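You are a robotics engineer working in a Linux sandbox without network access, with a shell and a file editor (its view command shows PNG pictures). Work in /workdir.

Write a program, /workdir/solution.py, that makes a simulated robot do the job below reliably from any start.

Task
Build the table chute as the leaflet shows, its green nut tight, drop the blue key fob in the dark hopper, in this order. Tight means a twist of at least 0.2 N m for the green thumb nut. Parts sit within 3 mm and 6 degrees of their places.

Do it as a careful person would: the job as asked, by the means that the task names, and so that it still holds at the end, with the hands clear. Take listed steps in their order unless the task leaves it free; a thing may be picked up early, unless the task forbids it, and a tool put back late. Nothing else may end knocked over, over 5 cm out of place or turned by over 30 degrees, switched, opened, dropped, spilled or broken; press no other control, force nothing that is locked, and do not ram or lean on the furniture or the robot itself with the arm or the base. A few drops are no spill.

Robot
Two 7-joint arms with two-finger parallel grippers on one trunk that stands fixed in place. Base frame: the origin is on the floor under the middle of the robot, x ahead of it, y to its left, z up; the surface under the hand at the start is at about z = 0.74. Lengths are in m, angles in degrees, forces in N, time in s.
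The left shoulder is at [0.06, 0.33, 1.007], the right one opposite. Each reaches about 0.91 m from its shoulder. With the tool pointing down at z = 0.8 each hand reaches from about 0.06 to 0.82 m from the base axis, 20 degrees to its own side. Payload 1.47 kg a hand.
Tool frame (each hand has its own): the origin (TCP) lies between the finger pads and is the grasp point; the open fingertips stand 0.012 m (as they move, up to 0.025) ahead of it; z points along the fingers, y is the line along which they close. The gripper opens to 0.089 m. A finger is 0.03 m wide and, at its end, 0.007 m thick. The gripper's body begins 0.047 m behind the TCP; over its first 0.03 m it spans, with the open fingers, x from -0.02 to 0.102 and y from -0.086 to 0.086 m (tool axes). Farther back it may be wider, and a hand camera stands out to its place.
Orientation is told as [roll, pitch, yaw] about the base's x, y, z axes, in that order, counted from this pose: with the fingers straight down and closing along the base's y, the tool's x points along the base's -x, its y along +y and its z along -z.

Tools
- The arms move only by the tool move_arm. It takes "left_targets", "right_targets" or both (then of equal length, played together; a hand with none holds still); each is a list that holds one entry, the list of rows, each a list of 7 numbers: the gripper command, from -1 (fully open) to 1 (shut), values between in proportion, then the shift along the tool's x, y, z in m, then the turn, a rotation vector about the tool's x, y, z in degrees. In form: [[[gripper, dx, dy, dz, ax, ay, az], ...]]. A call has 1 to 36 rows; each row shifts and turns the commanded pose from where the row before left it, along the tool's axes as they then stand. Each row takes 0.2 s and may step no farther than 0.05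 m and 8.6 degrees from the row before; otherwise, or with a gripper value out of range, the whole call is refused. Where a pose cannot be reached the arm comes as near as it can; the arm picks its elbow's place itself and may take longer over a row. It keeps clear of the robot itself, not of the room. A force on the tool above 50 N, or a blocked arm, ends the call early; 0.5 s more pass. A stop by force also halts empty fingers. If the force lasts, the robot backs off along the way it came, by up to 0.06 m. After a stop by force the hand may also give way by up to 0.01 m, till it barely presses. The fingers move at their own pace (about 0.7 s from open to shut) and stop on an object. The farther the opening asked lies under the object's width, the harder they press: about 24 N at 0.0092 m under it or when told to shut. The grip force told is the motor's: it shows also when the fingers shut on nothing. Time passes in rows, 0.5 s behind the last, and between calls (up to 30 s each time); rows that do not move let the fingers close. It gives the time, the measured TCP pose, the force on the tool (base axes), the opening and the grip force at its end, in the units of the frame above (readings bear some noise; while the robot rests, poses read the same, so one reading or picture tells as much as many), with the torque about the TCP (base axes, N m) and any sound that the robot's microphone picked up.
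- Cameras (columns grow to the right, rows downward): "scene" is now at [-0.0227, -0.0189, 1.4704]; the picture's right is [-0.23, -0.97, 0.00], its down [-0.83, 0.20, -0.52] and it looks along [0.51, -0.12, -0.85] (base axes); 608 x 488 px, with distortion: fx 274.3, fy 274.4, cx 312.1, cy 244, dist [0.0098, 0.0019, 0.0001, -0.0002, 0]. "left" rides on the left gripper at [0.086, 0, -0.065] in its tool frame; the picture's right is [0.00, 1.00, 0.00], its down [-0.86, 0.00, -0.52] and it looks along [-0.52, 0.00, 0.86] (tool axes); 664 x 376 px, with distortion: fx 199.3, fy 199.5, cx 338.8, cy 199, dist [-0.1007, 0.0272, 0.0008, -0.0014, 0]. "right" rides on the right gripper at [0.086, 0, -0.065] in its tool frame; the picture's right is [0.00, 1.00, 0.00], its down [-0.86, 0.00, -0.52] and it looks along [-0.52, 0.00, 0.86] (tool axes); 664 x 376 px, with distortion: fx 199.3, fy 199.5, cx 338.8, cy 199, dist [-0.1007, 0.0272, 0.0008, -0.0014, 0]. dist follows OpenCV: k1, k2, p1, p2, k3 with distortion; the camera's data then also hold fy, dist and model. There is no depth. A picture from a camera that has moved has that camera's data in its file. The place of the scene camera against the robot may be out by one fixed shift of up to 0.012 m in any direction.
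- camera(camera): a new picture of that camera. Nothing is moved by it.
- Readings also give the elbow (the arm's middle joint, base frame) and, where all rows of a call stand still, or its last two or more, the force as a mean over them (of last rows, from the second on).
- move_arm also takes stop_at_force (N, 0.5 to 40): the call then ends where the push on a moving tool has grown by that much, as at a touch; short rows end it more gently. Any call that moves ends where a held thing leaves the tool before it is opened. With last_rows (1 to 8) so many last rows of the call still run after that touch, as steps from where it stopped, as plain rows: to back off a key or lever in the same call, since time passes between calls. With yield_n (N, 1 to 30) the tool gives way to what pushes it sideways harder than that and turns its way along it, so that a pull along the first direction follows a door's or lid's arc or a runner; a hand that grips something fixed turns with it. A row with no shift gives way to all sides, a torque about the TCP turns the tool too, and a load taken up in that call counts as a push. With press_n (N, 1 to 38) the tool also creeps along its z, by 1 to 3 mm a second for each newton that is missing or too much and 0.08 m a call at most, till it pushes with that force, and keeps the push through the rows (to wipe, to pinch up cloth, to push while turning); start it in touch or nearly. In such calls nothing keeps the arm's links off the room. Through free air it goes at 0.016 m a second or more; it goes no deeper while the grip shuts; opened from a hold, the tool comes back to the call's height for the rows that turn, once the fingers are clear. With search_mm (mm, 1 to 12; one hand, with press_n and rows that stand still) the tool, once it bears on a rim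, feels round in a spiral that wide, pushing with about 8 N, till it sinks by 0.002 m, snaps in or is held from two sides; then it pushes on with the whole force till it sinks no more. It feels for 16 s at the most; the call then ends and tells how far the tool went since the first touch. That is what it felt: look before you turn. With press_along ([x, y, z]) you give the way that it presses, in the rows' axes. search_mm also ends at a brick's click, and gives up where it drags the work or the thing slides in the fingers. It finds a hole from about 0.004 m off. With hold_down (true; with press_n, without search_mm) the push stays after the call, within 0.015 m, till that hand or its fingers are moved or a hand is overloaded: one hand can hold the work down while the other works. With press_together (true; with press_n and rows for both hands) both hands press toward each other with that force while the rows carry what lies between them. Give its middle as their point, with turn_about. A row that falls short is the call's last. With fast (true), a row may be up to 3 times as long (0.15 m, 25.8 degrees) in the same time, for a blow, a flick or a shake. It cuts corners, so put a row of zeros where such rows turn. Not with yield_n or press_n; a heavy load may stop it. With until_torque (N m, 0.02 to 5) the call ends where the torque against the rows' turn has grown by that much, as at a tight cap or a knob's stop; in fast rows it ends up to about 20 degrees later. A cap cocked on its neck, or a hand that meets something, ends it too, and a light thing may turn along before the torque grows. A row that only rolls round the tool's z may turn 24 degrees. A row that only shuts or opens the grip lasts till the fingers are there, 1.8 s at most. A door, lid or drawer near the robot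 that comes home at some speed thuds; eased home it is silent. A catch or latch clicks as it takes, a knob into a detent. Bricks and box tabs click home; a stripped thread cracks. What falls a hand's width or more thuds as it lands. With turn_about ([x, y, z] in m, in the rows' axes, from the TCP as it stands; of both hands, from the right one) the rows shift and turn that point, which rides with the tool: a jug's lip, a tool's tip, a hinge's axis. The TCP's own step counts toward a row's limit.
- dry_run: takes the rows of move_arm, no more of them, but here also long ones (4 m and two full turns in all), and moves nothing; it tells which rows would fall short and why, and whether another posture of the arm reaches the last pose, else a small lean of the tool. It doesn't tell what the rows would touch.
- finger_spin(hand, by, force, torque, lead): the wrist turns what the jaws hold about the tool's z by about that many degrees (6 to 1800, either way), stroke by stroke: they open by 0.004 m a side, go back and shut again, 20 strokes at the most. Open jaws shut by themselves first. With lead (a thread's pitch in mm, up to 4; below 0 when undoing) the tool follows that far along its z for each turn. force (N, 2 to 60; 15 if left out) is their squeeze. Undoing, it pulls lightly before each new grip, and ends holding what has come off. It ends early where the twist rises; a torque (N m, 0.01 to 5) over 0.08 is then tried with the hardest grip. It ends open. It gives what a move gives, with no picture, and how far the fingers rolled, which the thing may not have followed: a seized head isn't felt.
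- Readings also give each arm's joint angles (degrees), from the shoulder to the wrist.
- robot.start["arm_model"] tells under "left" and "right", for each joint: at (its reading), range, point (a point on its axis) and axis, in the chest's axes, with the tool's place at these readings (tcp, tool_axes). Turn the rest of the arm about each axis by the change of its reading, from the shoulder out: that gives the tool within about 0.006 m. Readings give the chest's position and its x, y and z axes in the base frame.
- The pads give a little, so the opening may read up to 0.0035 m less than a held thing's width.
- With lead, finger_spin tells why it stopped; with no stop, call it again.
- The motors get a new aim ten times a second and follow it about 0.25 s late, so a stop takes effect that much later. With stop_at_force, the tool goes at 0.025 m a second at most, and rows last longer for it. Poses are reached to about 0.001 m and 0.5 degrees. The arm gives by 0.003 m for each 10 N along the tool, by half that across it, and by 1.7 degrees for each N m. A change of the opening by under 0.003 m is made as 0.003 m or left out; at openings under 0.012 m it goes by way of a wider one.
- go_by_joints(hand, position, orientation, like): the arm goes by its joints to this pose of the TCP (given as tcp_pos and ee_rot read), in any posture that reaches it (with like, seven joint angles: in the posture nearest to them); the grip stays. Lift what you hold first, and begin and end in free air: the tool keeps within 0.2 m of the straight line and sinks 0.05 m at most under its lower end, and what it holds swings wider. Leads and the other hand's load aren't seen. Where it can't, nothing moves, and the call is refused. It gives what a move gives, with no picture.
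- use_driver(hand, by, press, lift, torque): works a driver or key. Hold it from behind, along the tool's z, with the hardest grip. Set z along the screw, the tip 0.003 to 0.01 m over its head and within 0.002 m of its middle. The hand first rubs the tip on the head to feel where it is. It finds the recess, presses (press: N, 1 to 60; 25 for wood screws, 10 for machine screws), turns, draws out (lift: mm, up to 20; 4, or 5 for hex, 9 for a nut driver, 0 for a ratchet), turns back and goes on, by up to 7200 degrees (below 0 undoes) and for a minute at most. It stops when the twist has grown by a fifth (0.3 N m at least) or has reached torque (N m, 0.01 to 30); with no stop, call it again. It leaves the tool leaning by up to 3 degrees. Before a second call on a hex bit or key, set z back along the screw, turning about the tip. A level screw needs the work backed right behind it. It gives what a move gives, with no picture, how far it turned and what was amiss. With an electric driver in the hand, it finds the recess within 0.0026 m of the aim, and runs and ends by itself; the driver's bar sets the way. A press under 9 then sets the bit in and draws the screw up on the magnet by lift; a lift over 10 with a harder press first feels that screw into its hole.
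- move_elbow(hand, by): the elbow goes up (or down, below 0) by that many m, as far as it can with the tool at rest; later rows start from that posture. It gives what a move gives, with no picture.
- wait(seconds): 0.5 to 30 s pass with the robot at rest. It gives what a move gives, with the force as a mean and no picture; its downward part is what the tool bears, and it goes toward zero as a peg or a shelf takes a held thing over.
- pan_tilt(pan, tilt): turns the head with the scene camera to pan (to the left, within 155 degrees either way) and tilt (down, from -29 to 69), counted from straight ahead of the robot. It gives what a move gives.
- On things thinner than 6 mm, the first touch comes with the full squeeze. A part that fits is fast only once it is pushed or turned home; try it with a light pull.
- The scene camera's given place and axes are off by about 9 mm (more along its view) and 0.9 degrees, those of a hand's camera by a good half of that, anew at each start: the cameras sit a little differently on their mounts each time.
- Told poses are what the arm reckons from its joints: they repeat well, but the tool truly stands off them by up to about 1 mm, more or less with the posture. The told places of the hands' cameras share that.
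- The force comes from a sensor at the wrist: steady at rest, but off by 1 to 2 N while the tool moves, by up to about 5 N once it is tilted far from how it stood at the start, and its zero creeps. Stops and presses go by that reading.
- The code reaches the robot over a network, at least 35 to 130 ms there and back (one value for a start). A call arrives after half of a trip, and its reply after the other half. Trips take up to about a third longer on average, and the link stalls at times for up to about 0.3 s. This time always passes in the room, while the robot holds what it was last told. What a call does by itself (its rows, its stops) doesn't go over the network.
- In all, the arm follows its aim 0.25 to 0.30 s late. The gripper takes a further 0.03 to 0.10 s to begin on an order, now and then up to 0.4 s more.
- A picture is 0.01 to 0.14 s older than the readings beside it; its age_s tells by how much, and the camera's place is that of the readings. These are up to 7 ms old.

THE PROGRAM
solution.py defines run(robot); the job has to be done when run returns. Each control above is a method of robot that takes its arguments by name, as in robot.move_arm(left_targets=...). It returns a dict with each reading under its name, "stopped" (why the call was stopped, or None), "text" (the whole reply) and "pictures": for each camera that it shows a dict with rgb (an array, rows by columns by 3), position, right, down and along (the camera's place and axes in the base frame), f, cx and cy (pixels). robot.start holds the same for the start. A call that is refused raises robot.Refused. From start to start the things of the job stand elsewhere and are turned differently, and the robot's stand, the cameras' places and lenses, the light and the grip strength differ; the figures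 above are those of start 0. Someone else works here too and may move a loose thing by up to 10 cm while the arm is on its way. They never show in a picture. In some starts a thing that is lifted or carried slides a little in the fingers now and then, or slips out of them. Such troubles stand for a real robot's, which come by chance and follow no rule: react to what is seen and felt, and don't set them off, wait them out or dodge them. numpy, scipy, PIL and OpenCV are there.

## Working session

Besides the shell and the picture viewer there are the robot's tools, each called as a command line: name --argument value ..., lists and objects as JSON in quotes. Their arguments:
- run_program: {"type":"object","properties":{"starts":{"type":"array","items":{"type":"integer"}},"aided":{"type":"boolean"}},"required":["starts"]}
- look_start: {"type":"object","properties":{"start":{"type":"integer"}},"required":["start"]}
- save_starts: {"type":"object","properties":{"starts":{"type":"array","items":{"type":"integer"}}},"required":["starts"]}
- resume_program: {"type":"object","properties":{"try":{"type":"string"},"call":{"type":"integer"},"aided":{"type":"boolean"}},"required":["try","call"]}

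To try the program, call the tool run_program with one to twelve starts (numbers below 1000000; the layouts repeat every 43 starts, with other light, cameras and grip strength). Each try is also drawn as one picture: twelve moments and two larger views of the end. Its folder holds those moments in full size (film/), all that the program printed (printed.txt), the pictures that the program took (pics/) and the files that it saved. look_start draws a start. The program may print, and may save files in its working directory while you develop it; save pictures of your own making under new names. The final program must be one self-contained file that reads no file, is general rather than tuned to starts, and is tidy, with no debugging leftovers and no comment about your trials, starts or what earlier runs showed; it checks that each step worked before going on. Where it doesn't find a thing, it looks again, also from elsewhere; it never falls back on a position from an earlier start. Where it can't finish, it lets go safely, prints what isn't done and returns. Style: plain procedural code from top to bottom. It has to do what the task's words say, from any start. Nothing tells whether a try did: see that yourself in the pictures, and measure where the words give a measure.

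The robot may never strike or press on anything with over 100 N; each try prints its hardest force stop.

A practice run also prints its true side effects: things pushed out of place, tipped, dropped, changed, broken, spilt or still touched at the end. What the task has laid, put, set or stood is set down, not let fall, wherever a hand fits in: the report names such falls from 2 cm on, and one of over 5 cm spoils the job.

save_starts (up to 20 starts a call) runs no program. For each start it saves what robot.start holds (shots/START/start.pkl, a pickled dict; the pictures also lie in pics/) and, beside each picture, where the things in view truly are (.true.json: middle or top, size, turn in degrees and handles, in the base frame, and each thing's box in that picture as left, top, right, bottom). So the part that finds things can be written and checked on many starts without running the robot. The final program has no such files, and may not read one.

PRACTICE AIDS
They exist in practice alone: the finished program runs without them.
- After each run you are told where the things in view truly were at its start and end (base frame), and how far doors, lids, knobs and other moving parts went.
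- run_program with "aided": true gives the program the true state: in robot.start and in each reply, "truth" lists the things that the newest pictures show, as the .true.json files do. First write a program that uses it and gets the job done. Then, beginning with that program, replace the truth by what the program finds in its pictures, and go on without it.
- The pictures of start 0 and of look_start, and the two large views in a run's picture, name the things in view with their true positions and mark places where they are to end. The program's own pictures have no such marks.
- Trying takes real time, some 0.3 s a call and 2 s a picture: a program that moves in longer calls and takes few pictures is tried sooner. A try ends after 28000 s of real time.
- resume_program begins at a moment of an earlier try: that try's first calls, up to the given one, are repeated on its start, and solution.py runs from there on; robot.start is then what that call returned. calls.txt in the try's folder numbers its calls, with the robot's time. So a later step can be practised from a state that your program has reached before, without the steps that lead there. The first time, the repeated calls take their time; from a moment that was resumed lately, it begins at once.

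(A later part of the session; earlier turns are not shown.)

```bash
cd /workdir; sed -n 120,230p src/e_vision.py; cat src/g_find.py
```

```text
    across = normals @ pixels.T - np.sum(normals * pixels, axis=1, keepdims=True)
    beside = along @ pixels.T - np.sum(along * pixels, axis=1, keepdims=True)
    parallel = (np.abs(beside) < 2) & (np.abs(normals @ normals.T) > 0.9)
    before = np.where(parallel & (across < -0.35), across, -99).max(axis=1)
    behind = np.where(parallel & (across > 0.35), across, 99).min(axis=1)
    steps = np.arange(-reach - 1.5, reach + 1.6, 0.5)
    profile = 0
    for side in (-1, 0, 1):
        spots = ((pixels + side * along)[:, None] + steps[:, None] * normals[:, None]).astype(np.float32)
        profile = profile + cv2.remap(view["image"], spots[..., 0], spots[..., 1], cv2.INTER_CUBIC,
                                      borderMode=cv2.BORDER_REPLICATE) / 3
    slope = np.sqrt(np.mean((profile[:, 2:] - profile[:, :-2]) ** 2, axis=2))
    steps, here = steps[2:-2], slope[:, 1:-1]
    peak = (here >= slope[:, :-2]) & (here > slope[:, 2:]) & (here > 2.0)
    peak &= steps > np.where(outline & (before > -2.5), -99, before / 2)[:, None]
    peak &= steps < np.where(outline & (behind < 2.5), 99, behind / 2)[:, None]
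    merit = np.where(peak, np.sqrt(here) * np.exp(-0.5 * (steps / (0.6 * reach)) ** 2), 0)
    rows, best = np.arange(len(pixels)), merit.argmax(axis=1)
    a, b, c = slope[rows, best], slope[rows, best + 1], slope[rows, best + 2]
    offsets = steps[best] + 0.25 * (a - c) / np.minimum(a - 2 * b + c, -1e-6)
    weights = np.where(merit.max(axis=1) > 0, b / (b + 8), 0)
    return np.where(weights > 0, offsets, 0), np.where(outline | (np.minimum(-before, behind) > 2.2), weights, -1)


def edge_equations(view, model, pose, reach, blockers=(), in_hand=False):
    """Offsets (pixels), weights, and how the offsets answer to a step of the thing and of the camera."""
    index, pixels, normals, outline = visible_edges(view, model, pose, blockers, in_hand)
    if len(index) < 4:
        return np.zeros(0), np.zeros(0), np.zeros((0, 6)), np.zeros((0, 6))
    offsets, weights = find_edges(view, pixels, normals, outline, reach)
    eye = eye_of(view)
    points = carry(inverse(eye) @ pose, model["points"][index])
    pull = np.stack([np.sum((project(view, points + 1e-5 * axis) - pixels) * normals, axis=1) / 1e-5
                     for axis in np.eye(3)], axis=1)
    base_pull, lever = pull @ eye[:3, :3].T, (model["points"][index] - model["middle"]) @ pose[:3, :3].T
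    keep = weights >= 0
    return (offsets[keep], weights[keep], np.c_[base_pull, np.cross(lever, base_pull)][keep],
            -np.c_[pull, np.cross(points, pull)][keep])


def nudged(model, pose, step):
    """The pose after a step in base axes, turning about the thing's middle."""
    middle = carry(pose, model["middle"])
    return shift(*middle) @ from_step(step) @ shift(*-middle) @ pose


def robust_step(offsets, weights, slopes, stiffness, drift, reach):
    """The least-squares step that discounts stray edges; stiffness pulls the drift so far back to zero."""
    step = np.zeros(slopes.shape[1])
    for scale in (1.0, 0.5, 0.35, 0.35):
        trust = weights / (1 + ((offsets - slopes @ step) / (scale * reach)) ** 2) ** 2
        step = np.linalg.solve(slopes.T @ (slopes * trust[:, None]) + stiffness,
                               slopes.T @ (trust * offsets) - stiffness @ drift)
    return step


def stiffness_of(millimetres, degrees, axes=np.eye(3), lever=np.zeros(3)):
    """The prior of a fit, from the play along and about three axes at a point that far from the thing's middle."""
    frame = np.kron(np.eye(2), axes.T)
    frame[:3, 3:] = axes.T @ np.cross(np.eye(3), lever).T
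    return frame.T @ np.diag(1 / np.r_[np.array(millimetres) * MM, np.radians(degrees)] ** 2) @ frame


STANDING = stiffness_of((20, 20, 0.01), (0.005, 0.005, 20))
ROUND = stiffness_of((20, 20, 0.01), (0.005, 0.005, 0.005))
LOOSE = stiffness_of((20, 20, 8), (8, 8, 20))


def blockers_for(*names):
    return [(MODELS[name], pose) for name, pose in PLACES.items() if name not in names and name != "dish"]


def fit(model, pose, views, stiffness, blockers=(), reaches=(4, 3, 2, 2), in_hand=False):
    """The pose nearby that lays the model's edges on those in the views."""
    drift = np.zeros(6)
    for reach in reaches:
        parts = [edge_equations(view, model, pose, reach, blockers, in_hand) for view in views]
        offsets, weights, slopes = (np.concatenate([part[k] for part in parts]) for k in range(3))
        step = robust_step(offsets, weights, slopes, stiffness, drift, reach)
        pose, drift = nudged(model, pose, step), drift + step
    return pose


def support(model, pose, views, blockers=(), in_hand=False):
    """How well the views bear the pose out (0 to 1); few edge samples count for little."""
    parts = [edge_equations(view, model, pose, 2, blockers, in_hand) for view in views]
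    offsets, weights = (np.concatenate([part[k] for part in parts]) for k in range(2))
    agreed = np.minimum(weights / 0.5, 1) * np.exp(-0.5 * (offsets / 0.8) ** 2)
    return agreed.sum() / max(len(agreed), 30 if in_hand else 80)


def sweep(model, poses, views, span, stride, blockers=(), blur=1.5, samples=110):
    """Slides each pose over a square of the table; gives (score, pose) of each one's best place, best first."""
    shifts = np.mgrid[-span:span + 1e-6:stride, -span:span + 1e-6:stride, 0:1].reshape(3, -1).T
    found = []
    for pose in poses:
        total, count = np.zeros(len(shifts)), 20
        for view in views:
            index, _, normals, _ = visible_edges(view, model, pose, blockers)
            some = slice(None, None, len(index) // samples + 1)
            index, normals = index[some], normals[some]
            to_camera = inverse(eye_of(view))
            points = carry(to_camera @ pose, model["points"][index]) + (shifts @ to_camera[:3, :3].T)[:, None]
            field = look_up(edge_field(view, blur), project(view, points.astype(np.float32)))
            total += field[..., 0] @ (normals[:, 0] ** 2 - normals[:, 1] ** 2) + field[..., 1] @ (2 * normals.prod(axis=1))
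            count += len(index)
        best = np.argmax(total)
        found.append((total[best] / count, shift(*shifts[best]) @ pose))
    return sorted(found, key=lambda entry: -entry[0])


# ---------------------------------------------------------------- finding the things

TABLE_Z = 0.74
TABLE = (-0.26, 0.38, -0.50, 0.72)      # where things may lie, counted from the plate
SEEN, SURE, CERTAIN = 0.42, 0.55, 0.75  # the support from which on a thing counts as seen, and surely so from afar or close by
FLOORS = {"plate": PLATE_TOP, "pillar board": BOARD_TOP, "print board": BOARD_TOP, "dish": 3.0}
LEAN_DOUBT = {"guard": 0.02, "dish": 0.02, "sign": 0.15, "fob": 0.15}     # the support that a free tilt has to gain
COLOURS = {"full pillar board": "grey", "full print board": "grey", "guard": "orange", "nut": "green", "sign": "green",
           "fob": "blue", "hopper": "dark", "low section": "dark", "medium section": "dark", "high section": "dark"}


def calibrate(views, names, reaches, with_pads=True):
    """Fits the cameras' mounts and the places of some standing things to all the views together.

    The hands' own open fingers, which stand close to the lenses, tell a shifted camera from a turned one.
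    """
    size = 12 + 6 * len(names)
    stiffness, drift = np.zeros((size, size)), np.zeros(size)
    for k in range(0, size, 6):
        stiffness[k:k + 6, k:k + 6] = stiffness_of((6, 6, 6), (0.5, 0.5, 0.5)) if k < 12 else STANDING
    drift[:12] = np.concatenate([to_step(MOUNTS[hand]) for hand in HANDS])
    for reach in reaches:
        parts = []
        for view in views:
            found = [edge_equations(view, MODELS[name], PLACES[name], reach, blockers_for(name)) for name in names]
            if with_pads and view["width"] > OPEN - 0.6:
                found.append(edge_equations(view, OPEN_PADS, view["tool"], reach + 1, in_hand=True))
            for k, (offsets, weights, thing, camera) in enumerate(found):
                slopes, first = np.zeros((len(offsets), size + 6)), 6 * HANDS.index(view["hand"])
                slopes[:, first:first + 6], slopes[:, 12 + 6 * k:18 + 6 * k] = camera, thing
                parts.append((offsets, weights, slopes[:, :size]))
        step = robust_step(*(np.concatenate(column) for column in zip(*parts)), stiffness, drift, reach)
        drift += step
        for k, hand in enumerate(HANDS):
            MOUNTS[hand] = MOUNTS[hand] @ from_step(step[6 * k:6 * k + 6])
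        for k, name in enumerate(names):
            PLACES[name] = nudged(MODELS[name], PLACES[name], step[12 + 6 * k:18 + 6 * k])


def find_plate(views):
    tiles = [shift(x, y, TABLE_Z) @ turn("z", yaw) for x in np.arange(0.3, 0.8, 0.12)
             for y in np.arange(-0.6, 0.3, 0.12) for yaw in (-5, 0, 5)]
    model = MODELS["plate"]
    best = sweep(model, tiles, views, 0.06, 0.008, blur=2.0)[0][1]
    best = sweep(model, [best @ turn("z", yaw) for yaw in range(-4, 5, 2)], views, 0.012, 0.003, blur=2.0)[0][1]
    PLACES["plate"] = fit(model, best, views, STANDING, reaches=(6, 4, 3))


def unexplained(view, colour):
    """The view with all that the known things explain masked out, for a search by colour or (None) by edges."""
    clear = view["clear"].copy()
    for name, pose in PLACES.items():
        model = MODELS[name]
        if not colour:
            for x, y in visible_edges(view, model, pose)[1]:
                cv2.circle(clear, (int(x + 0.5), int(y + 0.5)), 2, 0, -1)
        for piece in np.split(model["corners"], model["cuts"]):
            if name != "dish" and (name not in FLOORS or colour == "grey" or piece[:, 2].min() > 0):
                piece = carry(inverse(eye_of(view)) @ pose, piece)
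                rim = (piece + np.linspace(0, 1, 7)[:, None, None, None] * (piece[:, None] - piece)).reshape(-1, 3)
                if np.sum(rim[:, 2] > 0.03) > 2:
                    cv2.fillConvexPoly(clear, cv2.convexHull(project(view, rim[rim[:, 2] > 0.03]).astype(np.int32)), 0)
    return clear


def table_grid(stride, near):
    """Points that cover the table, and which of them lie close enough to where a thing was."""
    grid = np.mgrid[TABLE[0]:TABLE[1]:stride, TABLE[2]:TABLE[3]:stride, 0:1]
    floor = carry(PLACES["plate"], grid.reshape(3, -1).T)
    wanted = np.full(len(floor), True) if near is None else np.linalg.norm(floor[:, :2] - near[:2], axis=1) < 0.15 + stride
    return floor, grid.shape[1:3], wanted


def coloured_spots(views, colour, size, height, near):
    """The likeliest places for a blob of this colour and size, as (x, y)."""
    floor, shape, wanted = table_grid(0.004, near)
    total, weight = np.zeros(len(floor)), 0.3
    for view in views:
        clear = unexplained(view, colour)
        nearness = np.minimum(1, (0.5 / np.linalg.norm(floor - eye_of(view)[:3, 3], axis=1)) ** 3)
        for share in (0.3, 0.7):
            pixels = pixels_of(view, floor + share * height * UP)
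            counts = nearness * look_up(clear, pixels)
            total, weight = total + counts * look_up(colour_map(view, colour), pixels), weight + counts
    votes = (total / weight).reshape(shape)
    votes = np.subtract(*(cv2.GaussianBlur(votes, (0, 0), share * size / 0.004) for share in (0.3, 0.7)))
    votes[[0, -1]], votes[:, [0, -1]] = 1, 1
    peaks = np.flatnonzero(((votes >= cv2.dilate(votes, np.ones((7, 7)))) & (votes > 0.02) & (votes < 1)).ravel() & wanted)
    peaks = peaks[np.argsort(-votes.ravel()[peaks])][:6]
    return floor[[peak for peak in peaks if votes.flat[peak] > 0.3 * votes.flat[peaks[0]]], :2]


def nearest_views(views, point, count=5):
    """The views that show a point from closest."""
    round_it = point + box(-1, 1, -1, 1, -1, 1) * 0.015
    showing = [view for view in views if look_up(view["clear"], pixels_of(view, round_it)).sum() > 1]
    return sorted(showing, key=lambda view: np.linalg.norm(eye_of(view)[:3, 3] - point))[:count]


def ground_under(spot):
    """The point under a spot on which a thing would rest: on the table, the plate, a board or in the dish."""
    heights = [TABLE_Z]
    for name, top in FLOORS.items():
        if name in PLACES:
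            x, y, _ = carry(inverse(PLACES[name]), np.r_[spot[:2], TABLE_Z])
            if depth_in(BODIES[name], np.array([[x, y, MM]]))[0] < 0:
                heights.append(PLACES[name][2, 3] + top * MM)
    return np.r_[spot[:2], max(heights)]


def set_at(name, pose, ground):
    """A pose on level ground, moved to bring the thing's middle over this point of the ground."""
    return shift(*(ground[:2] - middle_of(name, pose)[:2]), ground[2]) @ pose


def middle_of(name, pose=None):
    return carry(PLACES[name] if pose is None else pose, MODELS[name]["middle"])


def clearances(name, pose):
    """How high each edge sample of a thing lies over the table or over the low things under it."""
    points, heights = carry(pose, MODELS[name]["points"]), TABLE_Z + np.arange(1, 25) * MM
    columns = (points[:, None] * (1, 1, 0) + heights[:, None] * UP).reshape(-1, 3)
    inside = np.zeros(len(columns), bool)
    for other, place in PLACES.items():
        body, local = BODIES[other], carry(inverse(place), columns)
        close = (np.abs(local - body["middle"]) < body["half"]).all(axis=1) & (other != name)
        inside[close] |= depth_in(body, local[close]) < -0.9 * MM
    gaps = points[:, 2] - np.where(inside.reshape(len(points), -1), heights + MM, TABLE_Z).max(axis=1)
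    return np.maximum(gaps, np.percentile(gaps, 1.5))


def rested(name, pose):
    """The pose nearby in which a thing lies lowest on what is under it."""
    x, y, _ = (carry(pose, MODELS[name]["points"]) - middle_of(name, pose)).T
    step = linprog((1, 0, 0), -np.c_[np.ones(len(x)), y, -x], clearances(name, pose),
                   bounds=[(None, None), (-0.5, 0.5), (-0.5, 0.5)]).x
    return nudged(MODELS[name], pose, np.r_[0, 0, step, 0])


def colour_shares(name, pose, views, blockers=(), in_hand=False):
    """For each view that has the pose in sight, how much of it shows the thing's colour; [1] unless that is a bright one."""
    if COLOURS.get(name) not in ("green", "blue", "orange"):
        return [1.0]
    outlines = [(view, visible_edges(view, MODELS[name], pose, blockers, in_hand)[1]) for view in views]
    return [look_up(colour_map(view, COLOURS[name]), 0.7 * pixels + 0.3 * pixels.mean(axis=0)).mean()
            for view, pixels in outlines if len(pixels) > 5] or [0.0]


def doubt_about(name, pose, views):
    """What speaks against a pose besides its edges: that it is sunk in something, or lacks the thing's bright colour."""
    return min(2 * np.mean(clearances(name, pose) < -2.5 * MM), 0.2) + max(0.5 - max(colour_shares(name, pose, views)), 0)


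def settle(name, pose, views, reaches=(5, 3, 2, 2), may_lean=False):
    """Fits a thing at its present height and tilt, and propped up or freely if it may lean; gives (support, pose)."""
    model, blockers = MODELS[name], blockers_for(name)
    views = nearest_views(views, middle_of(name, pose))
    if not views:
        return 0.0, pose
    pose = fit(model, pose, views, ROUND if is_round(name, pose) else STANDING, blockers, reaches)
    options = [(0, pose)]
    if may_lean and clearances(name, pose).min() < -2 * MM:
        for _ in range(2):
            pose = fit(model, rested(name, pose), views, STANDING, blockers, reaches)
        options.append((0, pose))
    if may_lean or name in ("guard", "dish"):
        options.append((LEAN_DOUBT.get(name, 0.07), fit(model, pose, views, LOOSE, blockers, reaches[:2] + reaches)))
    return max(((support(model, pose, views, blockers) - doubt - (may_lean and doubt_about(name, pose, views)), pose)
                for doubt, pose in options), key=lambda entry: entry[0])


def is_round(name, pose):
    return name in ("nut", "dish") and abs(pose[2, 2]) > 0.99


def is_possible(name, pose, views):
    """Whether a thing at this pose cuts through no other and shows its colour where it is in sight."""
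    shares = colour_shares(name, pose, nearest_views(views, middle_of(name, pose)), blockers_for(name))
    return name == "dish" or max(shares) > 0.7 and room_for(MODELS[name], pose, [name, "leaflet", "dish", "table"], 0) > -0.005


def likely_spots(name, views, stance, near):
    """The points of the ground where the thing may be in this stance, by its colour or by its edges, likeliest first."""
    model = MODELS[name]
    size = np.ptp(carry(stance, model["corners"]), axis=0)
    if name in COLOURS:
        return [ground_under(spot) for spot in coloured_spots(views, COLOURS[name], size[:2].mean(), size[2], near)]
    turned = [turn("z", yaw) @ stance for yaw in range(0, 1 if name == "dish" else 90 if size[2] > size[0] else 180, 15)]
    floor, _, wanted = table_grid(0.08, near)
    bare = [dict(view, blur=1.2, edges=edge_field(view, 1.2) * unexplained(view, None)[..., None]) for view in views]
    tiles = [sweep(model, [set_at(name, pose, ground) for pose in turned], nearest_views(bare, ground),
                   0.04, 0.004, blur=1.2, samples=60)[0] for ground in map(ground_under, floor[wanted] + (0.04, 0.04, 0))]
    return [ground_under(middle_of(name, pose)) for _, pose in sorted(tiles, key=lambda entry: -entry[0])[:10]]


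def sightings(name, views, stance, near):
    """Places where the thing may be in this stance, as (support, pose)."""
    model, coloured = MODELS[name], name in COLOURS
    size = np.ptp(carry(stance, model["corners"]), axis=0)
    yaws = range(0, 360, 6 if size.max() > 0.17 else 10) if coloured else range(0, 90 if size[2] > size[0] else 180, 10)
    turned = [turn("z", yaw) @ stance for yaw in ([0] if is_round(name, stance) else yaws)]
    span, found = max(0.35 * size[:2].max(), 0.009) if coloured else 0.008, []
    for ground in likely_spots(name, views, stance, near):
        rough = sweep(model, [set_at(name, pose, ground) for pose in turned], nearest_views(views, ground),
                      span, max(span / 9, 0.002), blockers_for(name), 1.5 if coloured else 1.0)
        found += [(*settle(name, pose, views, may_lean=near is not None), pose) for _, pose in rough[:2]]
    found = [entry for entry in found if is_possible(name, entry[1], views)]
    if found and coloured and name != "nut":
        pose = max(found, key=lambda entry: entry[0])[2]
        middle = pose[:3, 3] if name == "hopper" else middle_of(name, pose)
        found += [settle(name, shift(*middle) @ turn("z", yaw) @ shift(*-middle) @ pose, views, may_lean=near is not None)
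                  for yaw in (90, 180, 270)]
    return [entry[:2] for entry in found]


def leaning_sightings(name, views, near):
    """Places where the thing may lean on something, as (support, pose)."""
    model, found = MODELS[name], []
    turned = [turn("z", yaw) @ stance for stance in leanings_of(name) for yaw in range(0, 360, 15)]
    for ground in likely_spots(name, views, STANCES[name][1], near)[:2]:
        close, span = nearest_views(views, ground, 4), max(0.35 * model["radius"], 0.012)
        rough = sweep(model, [set_at(name, pose, ground) for pose in turned], close, span, span / 5, blur=2.0, samples=60)
        for _, pose in rough[:30 if close else 0]:
            pose = fit(model, pose, close, LOOSE, blockers_for(name), (7, 5, 4, 3, 2, 2))
            found.append((support(model, pose, close, blockers_for(name)) - 0.07 - doubt_about(name, pose, close), pose))
    return [entry for entry in found if is_possible(name, entry[1], views)]


def right_way_up(pose, views):
    """The sign's pose, turned over if its white lettering lies in its lower half."""
    middle, balance = MODELS["sign"]["middle"], 0
    face = np.mgrid[-20:21:4, 0:1, -11:12].reshape(3, -1).T * MM
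    for view in nearest_views(views, carry(pose, middle)):
        side = np.sign(carry(inverse(pose), eye_of(view)[:3, 3])[1]) * MODELS["sign"]["half"][1]
        balance += look_up(view["image"], pixels_of(view, carry(pose, middle + face + (0, side, 0))))[:, 0] @ face[:, 2]
    return pose if balance > 0 else pose @ turned_over("sign")


def find(name, views, near=None, guesses=()):
    """Looks for a thing at the guessed poses, then in one stance after the other; notes its place if it is there.

    Near is given with close views of that place, and there the thing may also lean. The nut looks the same
    from both ends, so it keeps the end up that it had in the first guess.
    """
    PLACES.pop(name, None)
    rivals = [other for other in PILLAR_UNDER if name in PILLAR_UNDER and other != name and other not in PLACES]
    guessed = [settle(name, pose, views, may_lean=near is not None) for pose in guesses]
    best, place = max([(SEEN, None)] + guessed, key=lambda entry: entry[0])
    for k, stance in enumerate(STANCES[name] + [None] * (near is not None)):
        if best > (SURE if near is None else CERTAIN) and (name != "guard" or k == 0):
            break
        found = leaning_sightings(name, views, near) if stance is None else sightings(name, views, stance, near)
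        for backing, pose in sorted(found, key=lambda entry: -entry[0]):
            if backing > best and all(settle(other, pose, views)[0] < backing for other in rivals):
                best, place = backing, pose
    if place is None:
        return False
    if name in PILLAR_HEIGHT and abs(place[2, 2]) < 0.9:
        along = [settle(name, place @ shift(z=z * MM), views, may_lean=near is not None) for z in range(-24, 25, 6)]
        place = max([(best, place)] + along, key=lambda entry: entry[0])[1]
    if name == "nut" and place[:3, 2] @ (guesses[0][:3, 2] if guesses else UP) < 0:
        place = place @ turned_over(name)
    PLACES[name] = right_way_up(place, views) if name == "sign" and place[2, 2] < 0.9 else place
    return True


def follow(name, views, least=SEEN):
    """Fits a known thing anew; tells whether it is still about there."""
    backing, pose = settle(name, PLACES[name], views)
    if backing > least:
        PLACES[name] = pose
    return backing > least


def find_board(board, views):
    """Finds a board by its outline with its racks full."""
    known = {name: PLACES.pop(name) for name in (board, *RACKED[board]) if name in PLACES}
    found = find("full " + board, views)
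    PLACES.update(known)
    if found:
        PLACES[board] = PLACES.pop("full " + board)
    return found


def find_leaflet(views):
    tiles = [PLACES["plate"] @ shift(0.3, y) @ turn("z", yaw) for y in (-0.16, 0, 0.16) for yaw in range(-21, 22, 3)]
    best = sweep(MODELS["leaflet"], tiles, views, 0.08, 0.008, blur=2.0)[0][1]
    PLACES["leaflet"] = fit(MODELS["leaflet"], best, views, STANDING, reaches=(6, 4, 3, 2))


def find_the_rest(views):
    """Notes the places of the things that are still missing, and refines all places and the cameras' mounts."""
    for board, racked in RACKED.items():
        if board not in PLACES and find_board(board, views):
            for name, x in racked.items():
                backing, pose = settle(name, PLACES[board] @ shift(x * MM, 0, BOARD_TOP * MM), views, (2,))
                if backing > 0.35:
                    PLACES[name] = pose
    for name in ("guard", "nut", "hopper", "high section", "medium section", "low section", "dish", "sign", "fob",
                 "tall pillar", "medium pillar", "short pillar"):
        if name not in PLACES:
            find(name, views)
    calibrate(views, [name for name in PLACES if name not in ("dish", "guard", "leaflet")], (3, 2, 2))
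    for name in {"dish", "guard"} & set(PLACES):
        follow(name, views)
```

run_program --starts '[1030,1031,1032,1033,1034,1035,1036,1037,1038,1039]'

```text
start 1030: the program ran to its end; ended at 823 s after 408 calls; force stops 0; side effects: none; picture: runs/035_start1030/film.png
truly, at the start (base frame, m): short pillar middle [0.556, 0.221, 0.773], turned 49.0 degrees; low slide section middle [0.479, 0.185, 0.774], turned -92.0 degrees; medium pillar middle [0.683, 0.22, 0.797], turned -101.0 degrees; medium slide section middle [0.574, 0.336, 0.777], turned -55.0 degrees; tall pillar middle [0.694, 0.279, 0.818], turned -101.0 degrees; high-walled slide section middle [0.366, 0.089, 0.781], turned 107.0 degrees; dark hopper middle [0.563, -0.327, 0.762], turned -85.0 degrees; green sign middle [0.324, -0.283, 0.763], turned -98.0 degrees; orange dish guard middle [0.406, -0.451, 0.745], turned -166.0 degrees; green thumb nut middle [0.454, -0.334, 0.747], turned -1.0 degrees; blue key fob middle [0.344, -0.141, 0.755], turned -98.0 degrees; dark hopper top [0.535, -0.329, 0.754], turned -85.0 degrees; print board middle [0.334, -0.215, 0.751], turned -98.0 degrees; clear dish middle [0.49, -0.166, 0.772], turned -90.0 degrees
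truly, at the end (base frame, m): low slide section middle [0.491, -0.078, 0.834], turned -90.0 degrees; medium pillar middle [0.49, -0.004, 0.799], turned -90.0 degrees; medium slide section middle [0.49, -0.011, 0.873], turned -89.0 degrees; tall pillar middle [0.49, 0.063, 0.82], turned 91.0 degrees; high-walled slide section middle [0.49, 0.058, 0.92], turned -89.0 degrees; dark hopper middle [0.518, 0.063, 0.984], turned -90.0 degrees; green sign middle [0.442, -0.003, 0.765], turned 90.0 degrees; orange dish guard middle [0.49, -0.244, 0.793], turned -180.0 degrees; green thumb nut middle [0.572, 0.062, 0.983], turned -157.0 degrees; blue key fob middle [0.454, -0.19, 0.756], turned -111.0 degrees; dark hopper top [0.49, 0.063, 0.976], turned -90.0 degrees

start 1031: the program ran to its end; ended at 810 s after 420 calls; force stops 0; side effects: none; picture: runs/035_start1031/film.png
truly, at the start (base frame, m): short pillar middle [0.376, -0.012, 0.773], turned 58.0 degrees; low slide section middle [0.577, 0.191, 0.774], turned -103.0 degrees; medium pillar middle [0.699, 0.257, 0.797], turned -88.0 degrees; medium slide section middle [0.57, 0.34, 0.777], turned -107.0 degrees; tall pillar middle [0.696, 0.317, 0.818], turned -88.0 degrees; high-walled slide section middle [0.417, 0.186, 0.781], turned 33.0 degrees; dark hopper middle [0.592, -0.46, 0.762], turned 4.0 degrees; green sign middle [0.37, -0.418, 0.763], turned -89.0 degrees; orange dish guard middle [0.389, -0.146, 0.745], turned -110.0 degrees; green thumb nut middle [0.446, -0.348, 0.747], turned -113.0 degrees; blue key fob middle [0.369, -0.275, 0.755], turned -89.0 degrees; dark hopper top [0.593, -0.489, 0.754], turned 4.0 degrees; print board middle [0.369, -0.35, 0.751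], turned -89.0 degrees; clear dish middle [0.54, -0.166, 0.772], turned -90.0 degrees
truly, at the end (base frame, m): low slide section middle [0.54, -0.077, 0.834], turned -90.0 degrees; medium pillar middle [0.54, -0.004, 0.799], turned -90.0 degrees; medium slide section middle [0.54, -0.01, 0.873], turned -90.0 degrees; tall pillar middle [0.54, 0.063, 0.82], turned -180.0 degrees; high-walled slide section middle [0.54, 0.059, 0.92], turned -90.0 degrees; dark hopper middle [0.568, 0.062, 0.984], turned -90.0 degrees; green sign middle [0.492, -0.003, 0.765], turned 90.0 degrees; orange dish guard middle [0.54, -0.244, 0.793], turned -180.0 degrees; green thumb nut middle [0.622, 0.062, 0.983], turned -55.0 degrees; blue key fob middle [0.541, -0.123, 0.756], turned -151.0 degrees; dark hopper top [0.54, 0.062, 0.976], turned -90.0 degrees; print board middle [0.369, -0.35, 0.751], turned -89.0 degrees

start 1032: the program ran to its end; ended at 843 s after 415 calls; force stops 0; side effects: none; picture: runs/035_start1032/film.png
truly, at the start (base frame, m): short pillar middle [0.64, -0.029, 0.773], turned -172.0 degrees; low slide section middle [0.411, 0.066, 0.774], turned -104.0 degrees; medium pillar middle [0.566, 0.216, 0.797], turned -105.0 degrees; medium slide section middle [0.424, 0.231, 0.777], turned -56.0 degrees; tall pillar middle [0.582, 0.274, 0.818], turned -105.0 degrees; high-walled slide section middle [0.285, 0.005, 0.781], turned -28.0 degrees; dark hopper middle [0.401, -0.534, 0.762], turned 5.0 degrees; green sign middle [0.282, -0.47, 0.763], turned -93.0 degrees; orange dish guard middle [0.289, -0.225, 0.745], turned 164.0 degrees; green thumb nut middle [0.316, -0.61, 0.747], turned -75.0 degrees; blue key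 fob middle [0.289, -0.327, 0.755], turned -93.0 degrees; dark hopper top [0.403, -0.562, 0.754], turned 5.0 degrees; print board middle [0.285, -0.402, 0.751], turned -93.0 degrees; clear dish middle [0.44, -0.266, 0.772], turned -90.0 degrees; pillar board middle [0.566, 0.216, 0.751], turned -105.0 degrees
truly, at the end (base frame, m): low slide section middle [0.441, -0.178, 0.834], turned -90.0 degrees; medium pillar middle [0.44, -0.104, 0.799], turned -90.0 degrees; medium slide section middle [0.44, -0.111, 0.873], turned -90.0 degrees; tall pillar middle [0.44, -0.037, 0.82], turned 90.0 degrees; high-walled slide section middle [0.44, -0.042, 0.92], turned -90.0 degrees; dark hopper middle [0.469, -0.038, 0.984], turned -90.0 degrees; green sign middle [0.392, -0.104, 0.765], turned 90.0 degrees; orange dish guard middle [0.44, -0.346, 0.793], turned 180.0 degrees; green thumb nut middle [0.522, -0.038, 0.983], turned -168.0 degrees; blue key fob middle [0.427, -0.305, 0.756], turned -74.0 degrees; dark hopper top [0.44, -0.038, 0.976], turned -90.0 degrees; print board middle [0.285, -0.402, 0.751], turned -93.0 degrees

start 1033: the program ran to its end; ended at 962 s after 494 calls; force stops 0; side effects: none; picture: runs/035_start1033/film.png
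truly, at the start (base frame, m): short pillar middle [0.395, 0.34, 0.773], turned -100.0 degrees; low slide section middle [0.493, 0.265, 0.774], turned -67.0 degrees; medium pillar middle [0.663, 0.375, 0.797], turned -122.0 degrees; medium slide section middle [0.518, 0.395, 0.777], turned -82.0 degrees; tall pillar middle [0.694, 0.426, 0.818], turned -122.0 degrees; high-walled slide section middle [0.309, 0.38, 0.781], turned -176.0 degrees; dark hopper middle [0.578, -0.24, 0.762], turned 169.0 degrees; green sign middle [0.315, -0.225, 0.763], turned -92.0 degrees; orange dish guard middle [0.382, 0.085, 0.749], turned 51.0 degrees; green thumb nut middle [0.607, -0.129, 0.747], turned 19.0 degrees; blue key fob middle [0.319, -0.082, 0.755], turned -92.0 degrees; dark hopper top [0.583, -0.212, 0.754], turned 169.0 degrees; clear dish middle [0.49, -0.066, 0.772], turned -90.0 degrees; print board middle [0.317, -0.157, 0.751], turned -92.0 degrees
truly, at the end (base frame, m): low slide section middle [0.491, 0.022, 0.834], turned -90.0 degrees; medium pillar middle [0.49, 0.096, 0.799], turned -90.0 degrees; medium slide section middle [0.49, 0.09, 0.873], turned -90.0 degrees; tall pillar middle [0.49, 0.163, 0.82], turned 90.0 degrees; high-walled slide section middle [0.49, 0.158, 0.92], turned -90.0 degrees; dark hopper middle [0.519, 0.162, 0.984], turned -90.0 degrees; green sign middle [0.442, 0.096, 0.765], turned 90.0 degrees; orange dish guard middle [0.49, -0.146, 0.793], turned 180.0 degrees; green thumb nut middle [0.572, 0.162, 0.983], turned -60.0 degrees; blue key fob middle [0.454, -0.084, 0.756], turned 31.0 degrees; dark hopper top [0.49, 0.162, 0.976], turned -90.0 degrees

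start 1034: the program ran to its end; ended at 739 s after 343 calls; force stops 0; side effects: none; picture: runs/035_start1034/film.png
truly, at the start (base frame, m): short pillar middle [0.713, 0.242, 0.773], turned 147.0 degrees; low slide section middle [0.455, 0.1, 0.774], turned -97.0 degrees; medium pillar middle [0.543, 0.244, 0.797], turned -97.0 degrees; medium slide section middle [0.364, 0.187, 0.777], turned -88.0 degrees; tall pillar middle [0.551, 0.304, 0.818], turned -97.0 degrees; high-walled slide section middle [0.317, -0.003, 0.781], turned 5.0 degrees; dark hopper middle [0.564, -0.415, 0.762], turned -108.0 degrees; green sign middle [0.317, -0.366, 0.763], turned -95.0 degrees; orange dish guard middle [0.408, -0.414, 0.745], turned 87.0 degrees; green thumb nut middle [0.545, -0.516, 0.747], turned 119.0 degrees; blue key fob middle [0.329, -0.224, 0.755], turned -95.0 degrees; dark hopper top [0.537, -0.406, 0.754], turned -108.0 degrees; clear dish middle [0.49, -0.216, 0.772], turned -90.0 degrees; print board middle [0.323, -0.298, 0.751], turned -95.0 degrees
truly, at the end (base frame, m): low slide section middle [0.491, -0.128, 0.834], turned -90.0 degrees; medium pillar middle [0.49, -0.054, 0.799], turned 90.0 degrees; medium slide section middle [0.491, -0.061, 0.873], turned -90.0 degrees; tall pillar middle [0.49, 0.013, 0.82], turned 0.0 degrees; high-walled slide section middle [0.49, 0.008, 0.92], turned -90.0 degrees; dark hopper middle [0.519, 0.013, 0.984], turned -90.0 degrees; green sign middle [0.317, -0.366, 0.763], turned -95.0 degrees; orange dish guard middle [0.408, -0.414, 0.745], turned 87.0 degrees; green thumb nut middle [0.518, -0.008, 0.755], turned 165.0 degrees; blue key fob middle [0.329, -0.224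, 0.755], turned -95.0 degrees; dark hopper top [0.49, 0.013, 0.975], turned -90.0 degrees
Not done: nut, guard, sign, fob

start 1035: the program ran to its end; ended at 882 s after 445 calls; force stops 0; side effects: none; picture: runs/035_start1035/film.png
truly, at the start (base frame, m): short pillar middle [0.428, 0.218, 0.773], turned -148.0 degrees; low slide section middle [0.451, 0.306, 0.774], turned -95.0 degrees; medium pillar middle [0.672, 0.385, 0.797], turned -58.0 degrees; medium slide section middle [0.491, 0.43, 0.777], turned -117.0 degrees; tall pillar middle [0.641, 0.435, 0.818], turned -58.0 degrees; high-walled slide section middle [0.63, 0.153, 0.781], turned 98.0 degrees; dark hopper middle [0.622, -0.304, 0.762], turned 7.0 degrees; green sign middle [0.336, -0.196, 0.763], turned -95.0 degrees; orange dish guard middle [0.456, -0.215, 0.749], turned -151.0 degrees; green thumb nut middle [0.463, -0.361, 0.747], turned -103.0 degrees; blue key fob middle [0.348, -0.054, 0.755], turned -95.0 degrees; dark hopper top [0.625, -0.332, 0.754], turned 7.0 degrees; print board middle [0.341, -0.128, 0.751], turned -95.0 degrees; clear dish middle [0.49, -0.066, 0.772], turned -90.0 degrees
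truly, at the end (base frame, m): low slide section middle [0.49, 0.022, 0.834], turned -90.0 degrees; medium pillar middle [0.49, 0.096, 0.799], turned -90.0 degrees; medium slide section middle [0.49, 0.09, 0.873], turned -90.0 degrees; tall pillar middle [0.49, 0.163, 0.82], turned 90.0 degrees; high-walled slide section middle [0.49, 0.158, 0.92], turned -90.0 degrees; dark hopper middle [0.519, 0.163, 0.984], turned -90.0 degrees; green sign middle [0.442, 0.096, 0.765], turned 90.0 degrees; orange dish guard middle [0.49, -0.144, 0.793], turned -180.0 degrees; green thumb nut middle [0.572, 0.162, 0.983], turned 95.0 degrees; blue key fob middle [0.493, -0.093, 0.756], turned -138.0 degrees; dark hopper top [0.49, 0.163, 0.976], turned -90.0 degrees

start 1036: the program ran to its end; ended at 785 s after 388 calls; force stops 0; side effects: none; picture: runs/035_start1036/film.png
truly, at the start (base frame, m): short pillar middle [0.453, -0.036, 0.781], turned 99.0 degrees; low slide section middle [0.426, 0.194, 0.774], turned -113.0 degrees; medium pillar middle [0.548, 0.271, 0.797], turned -90.0 degrees; medium slide section middle [0.428, 0.327, 0.777], turned -101.0 degrees; tall pillar middle [0.548, 0.331, 0.818], turned -90.0 degrees; high-walled slide section middle [0.303, 0.25, 0.781], turned 71.0 degrees; dark hopper middle [0.486, -0.366, 0.762], turned -120.0 degrees; green sign middle [0.304, -0.313, 0.763], turned -92.0 degrees; orange dish guard middle [0.321, -0.496, 0.745], turned 97.0 degrees; green thumb nut middle [0.533, -0.543, 0.747], turned -120.0 degrees; blue key fob middle [0.308, -0.17, 0.755], turned -92.0 degrees; dark hopper top [0.462, -0.352, 0.754], turned -120.0 degrees; clear dish middle [0.44, -0.166, 0.772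], turned -90.0 degrees; print board middle [0.306, -0.245, 0.751], turned -92.0 degrees
truly, at the end (base frame, m): low slide section middle [0.441, -0.078, 0.834], turned -90.0 degrees; medium pillar middle [0.44, -0.004, 0.799], turned -90.0 degrees; medium slide section middle [0.44, -0.011, 0.873], turned -90.0 degrees; tall pillar middle [0.44, 0.063, 0.82], turned 180.0 degrees; high-walled slide section middle [0.44, 0.058, 0.92], turned -90.0 degrees; dark hopper middle [0.469, 0.063, 0.984], turned -90.0 degrees; green sign middle [0.392, -0.004, 0.765], turned 90.0 degrees; orange dish guard middle [0.44, -0.246, 0.793], turned -180.0 degrees; green thumb nut middle [0.522, 0.062, 0.983], turned -77.0 degrees; blue key fob middle [0.437, -0.177, 0.756], turned 95.0 degrees; dark hopper top [0.44, 0.063, 0.976], turned -90.0 degrees

start 1037: the program ran to its end; ended at 913 s after 453 calls; force stops 0; side effects: none; picture: runs/035_start1037/film.png
truly, at the start (base frame, m): short pillar middle [0.694, 0.355, 0.773], turned 136.0 degrees; low slide section middle [0.554, 0.178, 0.774], turned -52.0 degrees; medium pillar middle [0.688, 0.186, 0.797], turned -110.0 degrees; medium slide section middle [0.512, 0.312, 0.777], turned -81.0 degrees; tall pillar middle [0.709, 0.243, 0.818], turned -110.0 degrees; high-walled slide section middle [0.425, 0.27, 0.781], turned 83.0 degrees; dark hopper middle [0.601, -0.375, 0.762], turned 141.0 degrees; green sign middle [0.388, -0.354, 0.763], turned -82.0 degrees; orange dish guard middle [0.478, -0.545, 0.745], turned -111.0 degrees; green thumb nut middle [0.483, -0.392, 0.747], turned 153.0 degrees; blue key fob middle [0.367, -0.213, 0.755], turned -82.0 degrees; dark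 hopper top [0.619, -0.353, 0.754], turned 141.0 degrees; print board middle [0.378, -0.287, 0.751], turned -82.0 degrees; clear dish middle [0.406, 0.005, 0.769], turned 67.0 degrees
truly, at the end (base frame, m): low slide section middle [0.54, -0.078, 0.834], turned -90.0 degrees; medium pillar middle [0.54, -0.004, 0.799], turned 90.0 degrees; medium slide section middle [0.54, -0.011, 0.873], turned -90.0 degrees; tall pillar middle [0.54, 0.063, 0.82], turned 90.0 degrees; high-walled slide section middle [0.54, 0.058, 0.92], turned -90.0 degrees; dark hopper middle [0.569, 0.063, 0.984], turned -90.0 degrees; green sign middle [0.492, -0.004, 0.765], turned 90.0 degrees; orange dish guard middle [0.54, -0.244, 0.793], turned -180.0 degrees; green thumb nut middle [0.622, 0.062, 0.983], turned -14.0 degrees; blue key fob middle [0.539, -0.133, 0.757], turned 80.0 degrees; dark hopper top [0.54, 0.063, 0.976], turned -90.0 degrees

start 1038: the program ran to its end; ended at 782 s after 393 calls; force stops 0; side effects: none; picture: runs/035_start1038/film.png
truly, at the start (base frame, m): short pillar middle [0.632, -0.01, 0.773], turned -81.0 degrees; low slide section middle [0.557, 0.115, 0.774], turned -115.0 degrees; medium pillar middle [0.703, 0.083, 0.797], turned -90.0 degrees; medium slide section middle [0.426, 0.239, 0.777], turned -110.0 degrees; tall pillar middle [0.703, 0.143, 0.818], turned -90.0 degrees; high-walled slide section middle [0.336, 0.018, 0.781], turned -159.0 degrees; dark hopper middle [0.472, -0.443, 0.762], turned -42.0 degrees; green sign middle [0.326, -0.468, 0.763], turned -85.0 degrees; orange dish guard middle [0.338, -0.125, 0.745], turned -20.0 degrees; green thumb nut middle [0.53, -0.562, 0.747],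 turned 107.0 degrees; blue key fob middle [0.313, -0.326, 0.755], turned -85.0 degrees; dark hopper top [0.453, -0.464, 0.754], turned -42.0 degrees; print board middle [0.32, -0.401, 0.751], turned -85.0 degrees; clear dish middle [0.49, -0.266, 0.772], turned -90.0 degrees
truly, at the end (base frame, m): low slide section middle [0.49, -0.178, 0.834], turned -90.0 degrees; medium pillar middle [0.49, -0.104, 0.799], turned -90.0 degrees; medium slide section middle [0.49, -0.111, 0.873], turned -90.0 degrees; tall pillar middle [0.49, -0.037, 0.82], turned -180.0 degrees; high-walled slide section middle [0.49, -0.042, 0.92], turned -90.0 degrees; dark hopper middle [0.519, -0.038, 0.984], turned -90.0 degrees; green sign middle [0.442, -0.104, 0.765], turned 90.0 degrees; orange dish guard middle [0.49, -0.346, 0.793], turned -180.0 degrees; green thumb nut middle [0.572, -0.038, 0.983], turned 22.0 degrees; blue key fob middle [0.48, -0.285, 0.756], turned 162.0 degrees; dark hopper top [0.49, -0.038, 0.976], turned -90.0 degrees; print board middle [0.32, -0.401, 0.751], turned -85.0 degrees

start 1039: the program ran to its end; ended at 937 s after 447 calls; force stops 0; side effects: none; picture: runs/035_start1039/film.png
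truly, at the start (base frame, m): short pillar middle [0.51, -0.216, 0.781], turned 82.0 degrees; low slide section middle [0.401, -0.117, 0.774], turned -65.0 degrees; medium pillar middle [0.511, 0.038, 0.797], turned -92.0 degrees; medium slide section middle [0.271, -0.013, 0.777], turned -62.0 degrees; tall pillar middle [0.513, 0.097, 0.818], turned -92.0 degrees; high-walled slide section middle [0.695, -0.145, 0.781], turned 0.0 degrees; dark hopper middle [0.502, -0.672, 0.762], turned -106.0 degrees; green sign middle [0.331, -0.663, 0.763], turned -77.0 degrees; orange dish guard middle [0.39, -0.813, 0.745], turned 127.0 degrees; green thumb nut middle [0.596, -0.811, 0.747], turned 117.0 degrees; blue key fob middle [0.3, -0.523, 0.755], turned -77.0 degrees; dark hopper top [0.475, -0.664, 0.754], turned -106.0 degrees; print board middle [0.316, -0.596, 0.751], turned -77.0 degrees
truly, at the end (base frame, m): short pillar middle [0.44, -0.371, 0.781], turned -180.0 degrees; low slide section middle [0.441, -0.377, 0.834], turned -90.0 degrees; medium pillar middle [0.44, -0.304, 0.799], turned -90.0 degrees; medium slide section middle [0.44, -0.311, 0.873], turned -90.0 degrees; tall pillar middle [0.44, -0.237, 0.82], turned 90.0 degrees; high-walled slide section middle [0.44, -0.241, 0.92], turned -90.0 degrees; dark hopper middle [0.469, -0.237, 0.984], turned -90.0 degrees; green sign middle [0.392, -0.304, 0.765], turned 90.0 degrees; orange dish guard middle [0.441, -0.544, 0.793], turned -180.0 degrees; green thumb nut middle [0.522, -0.238, 0.983], turned -24.0 degrees; blue key fob middle [0.454, -0.519, 0.753], turned -104.0 degrees; dark hopper top [0.44, -0.237, 0.976], turned -90.0 degrees; print board middle [0.316, -0.595, 0.751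], turned -77.0 degrees; clear dish middle [0.282, -0.383, 0.764], turned -179.0 degrees
```

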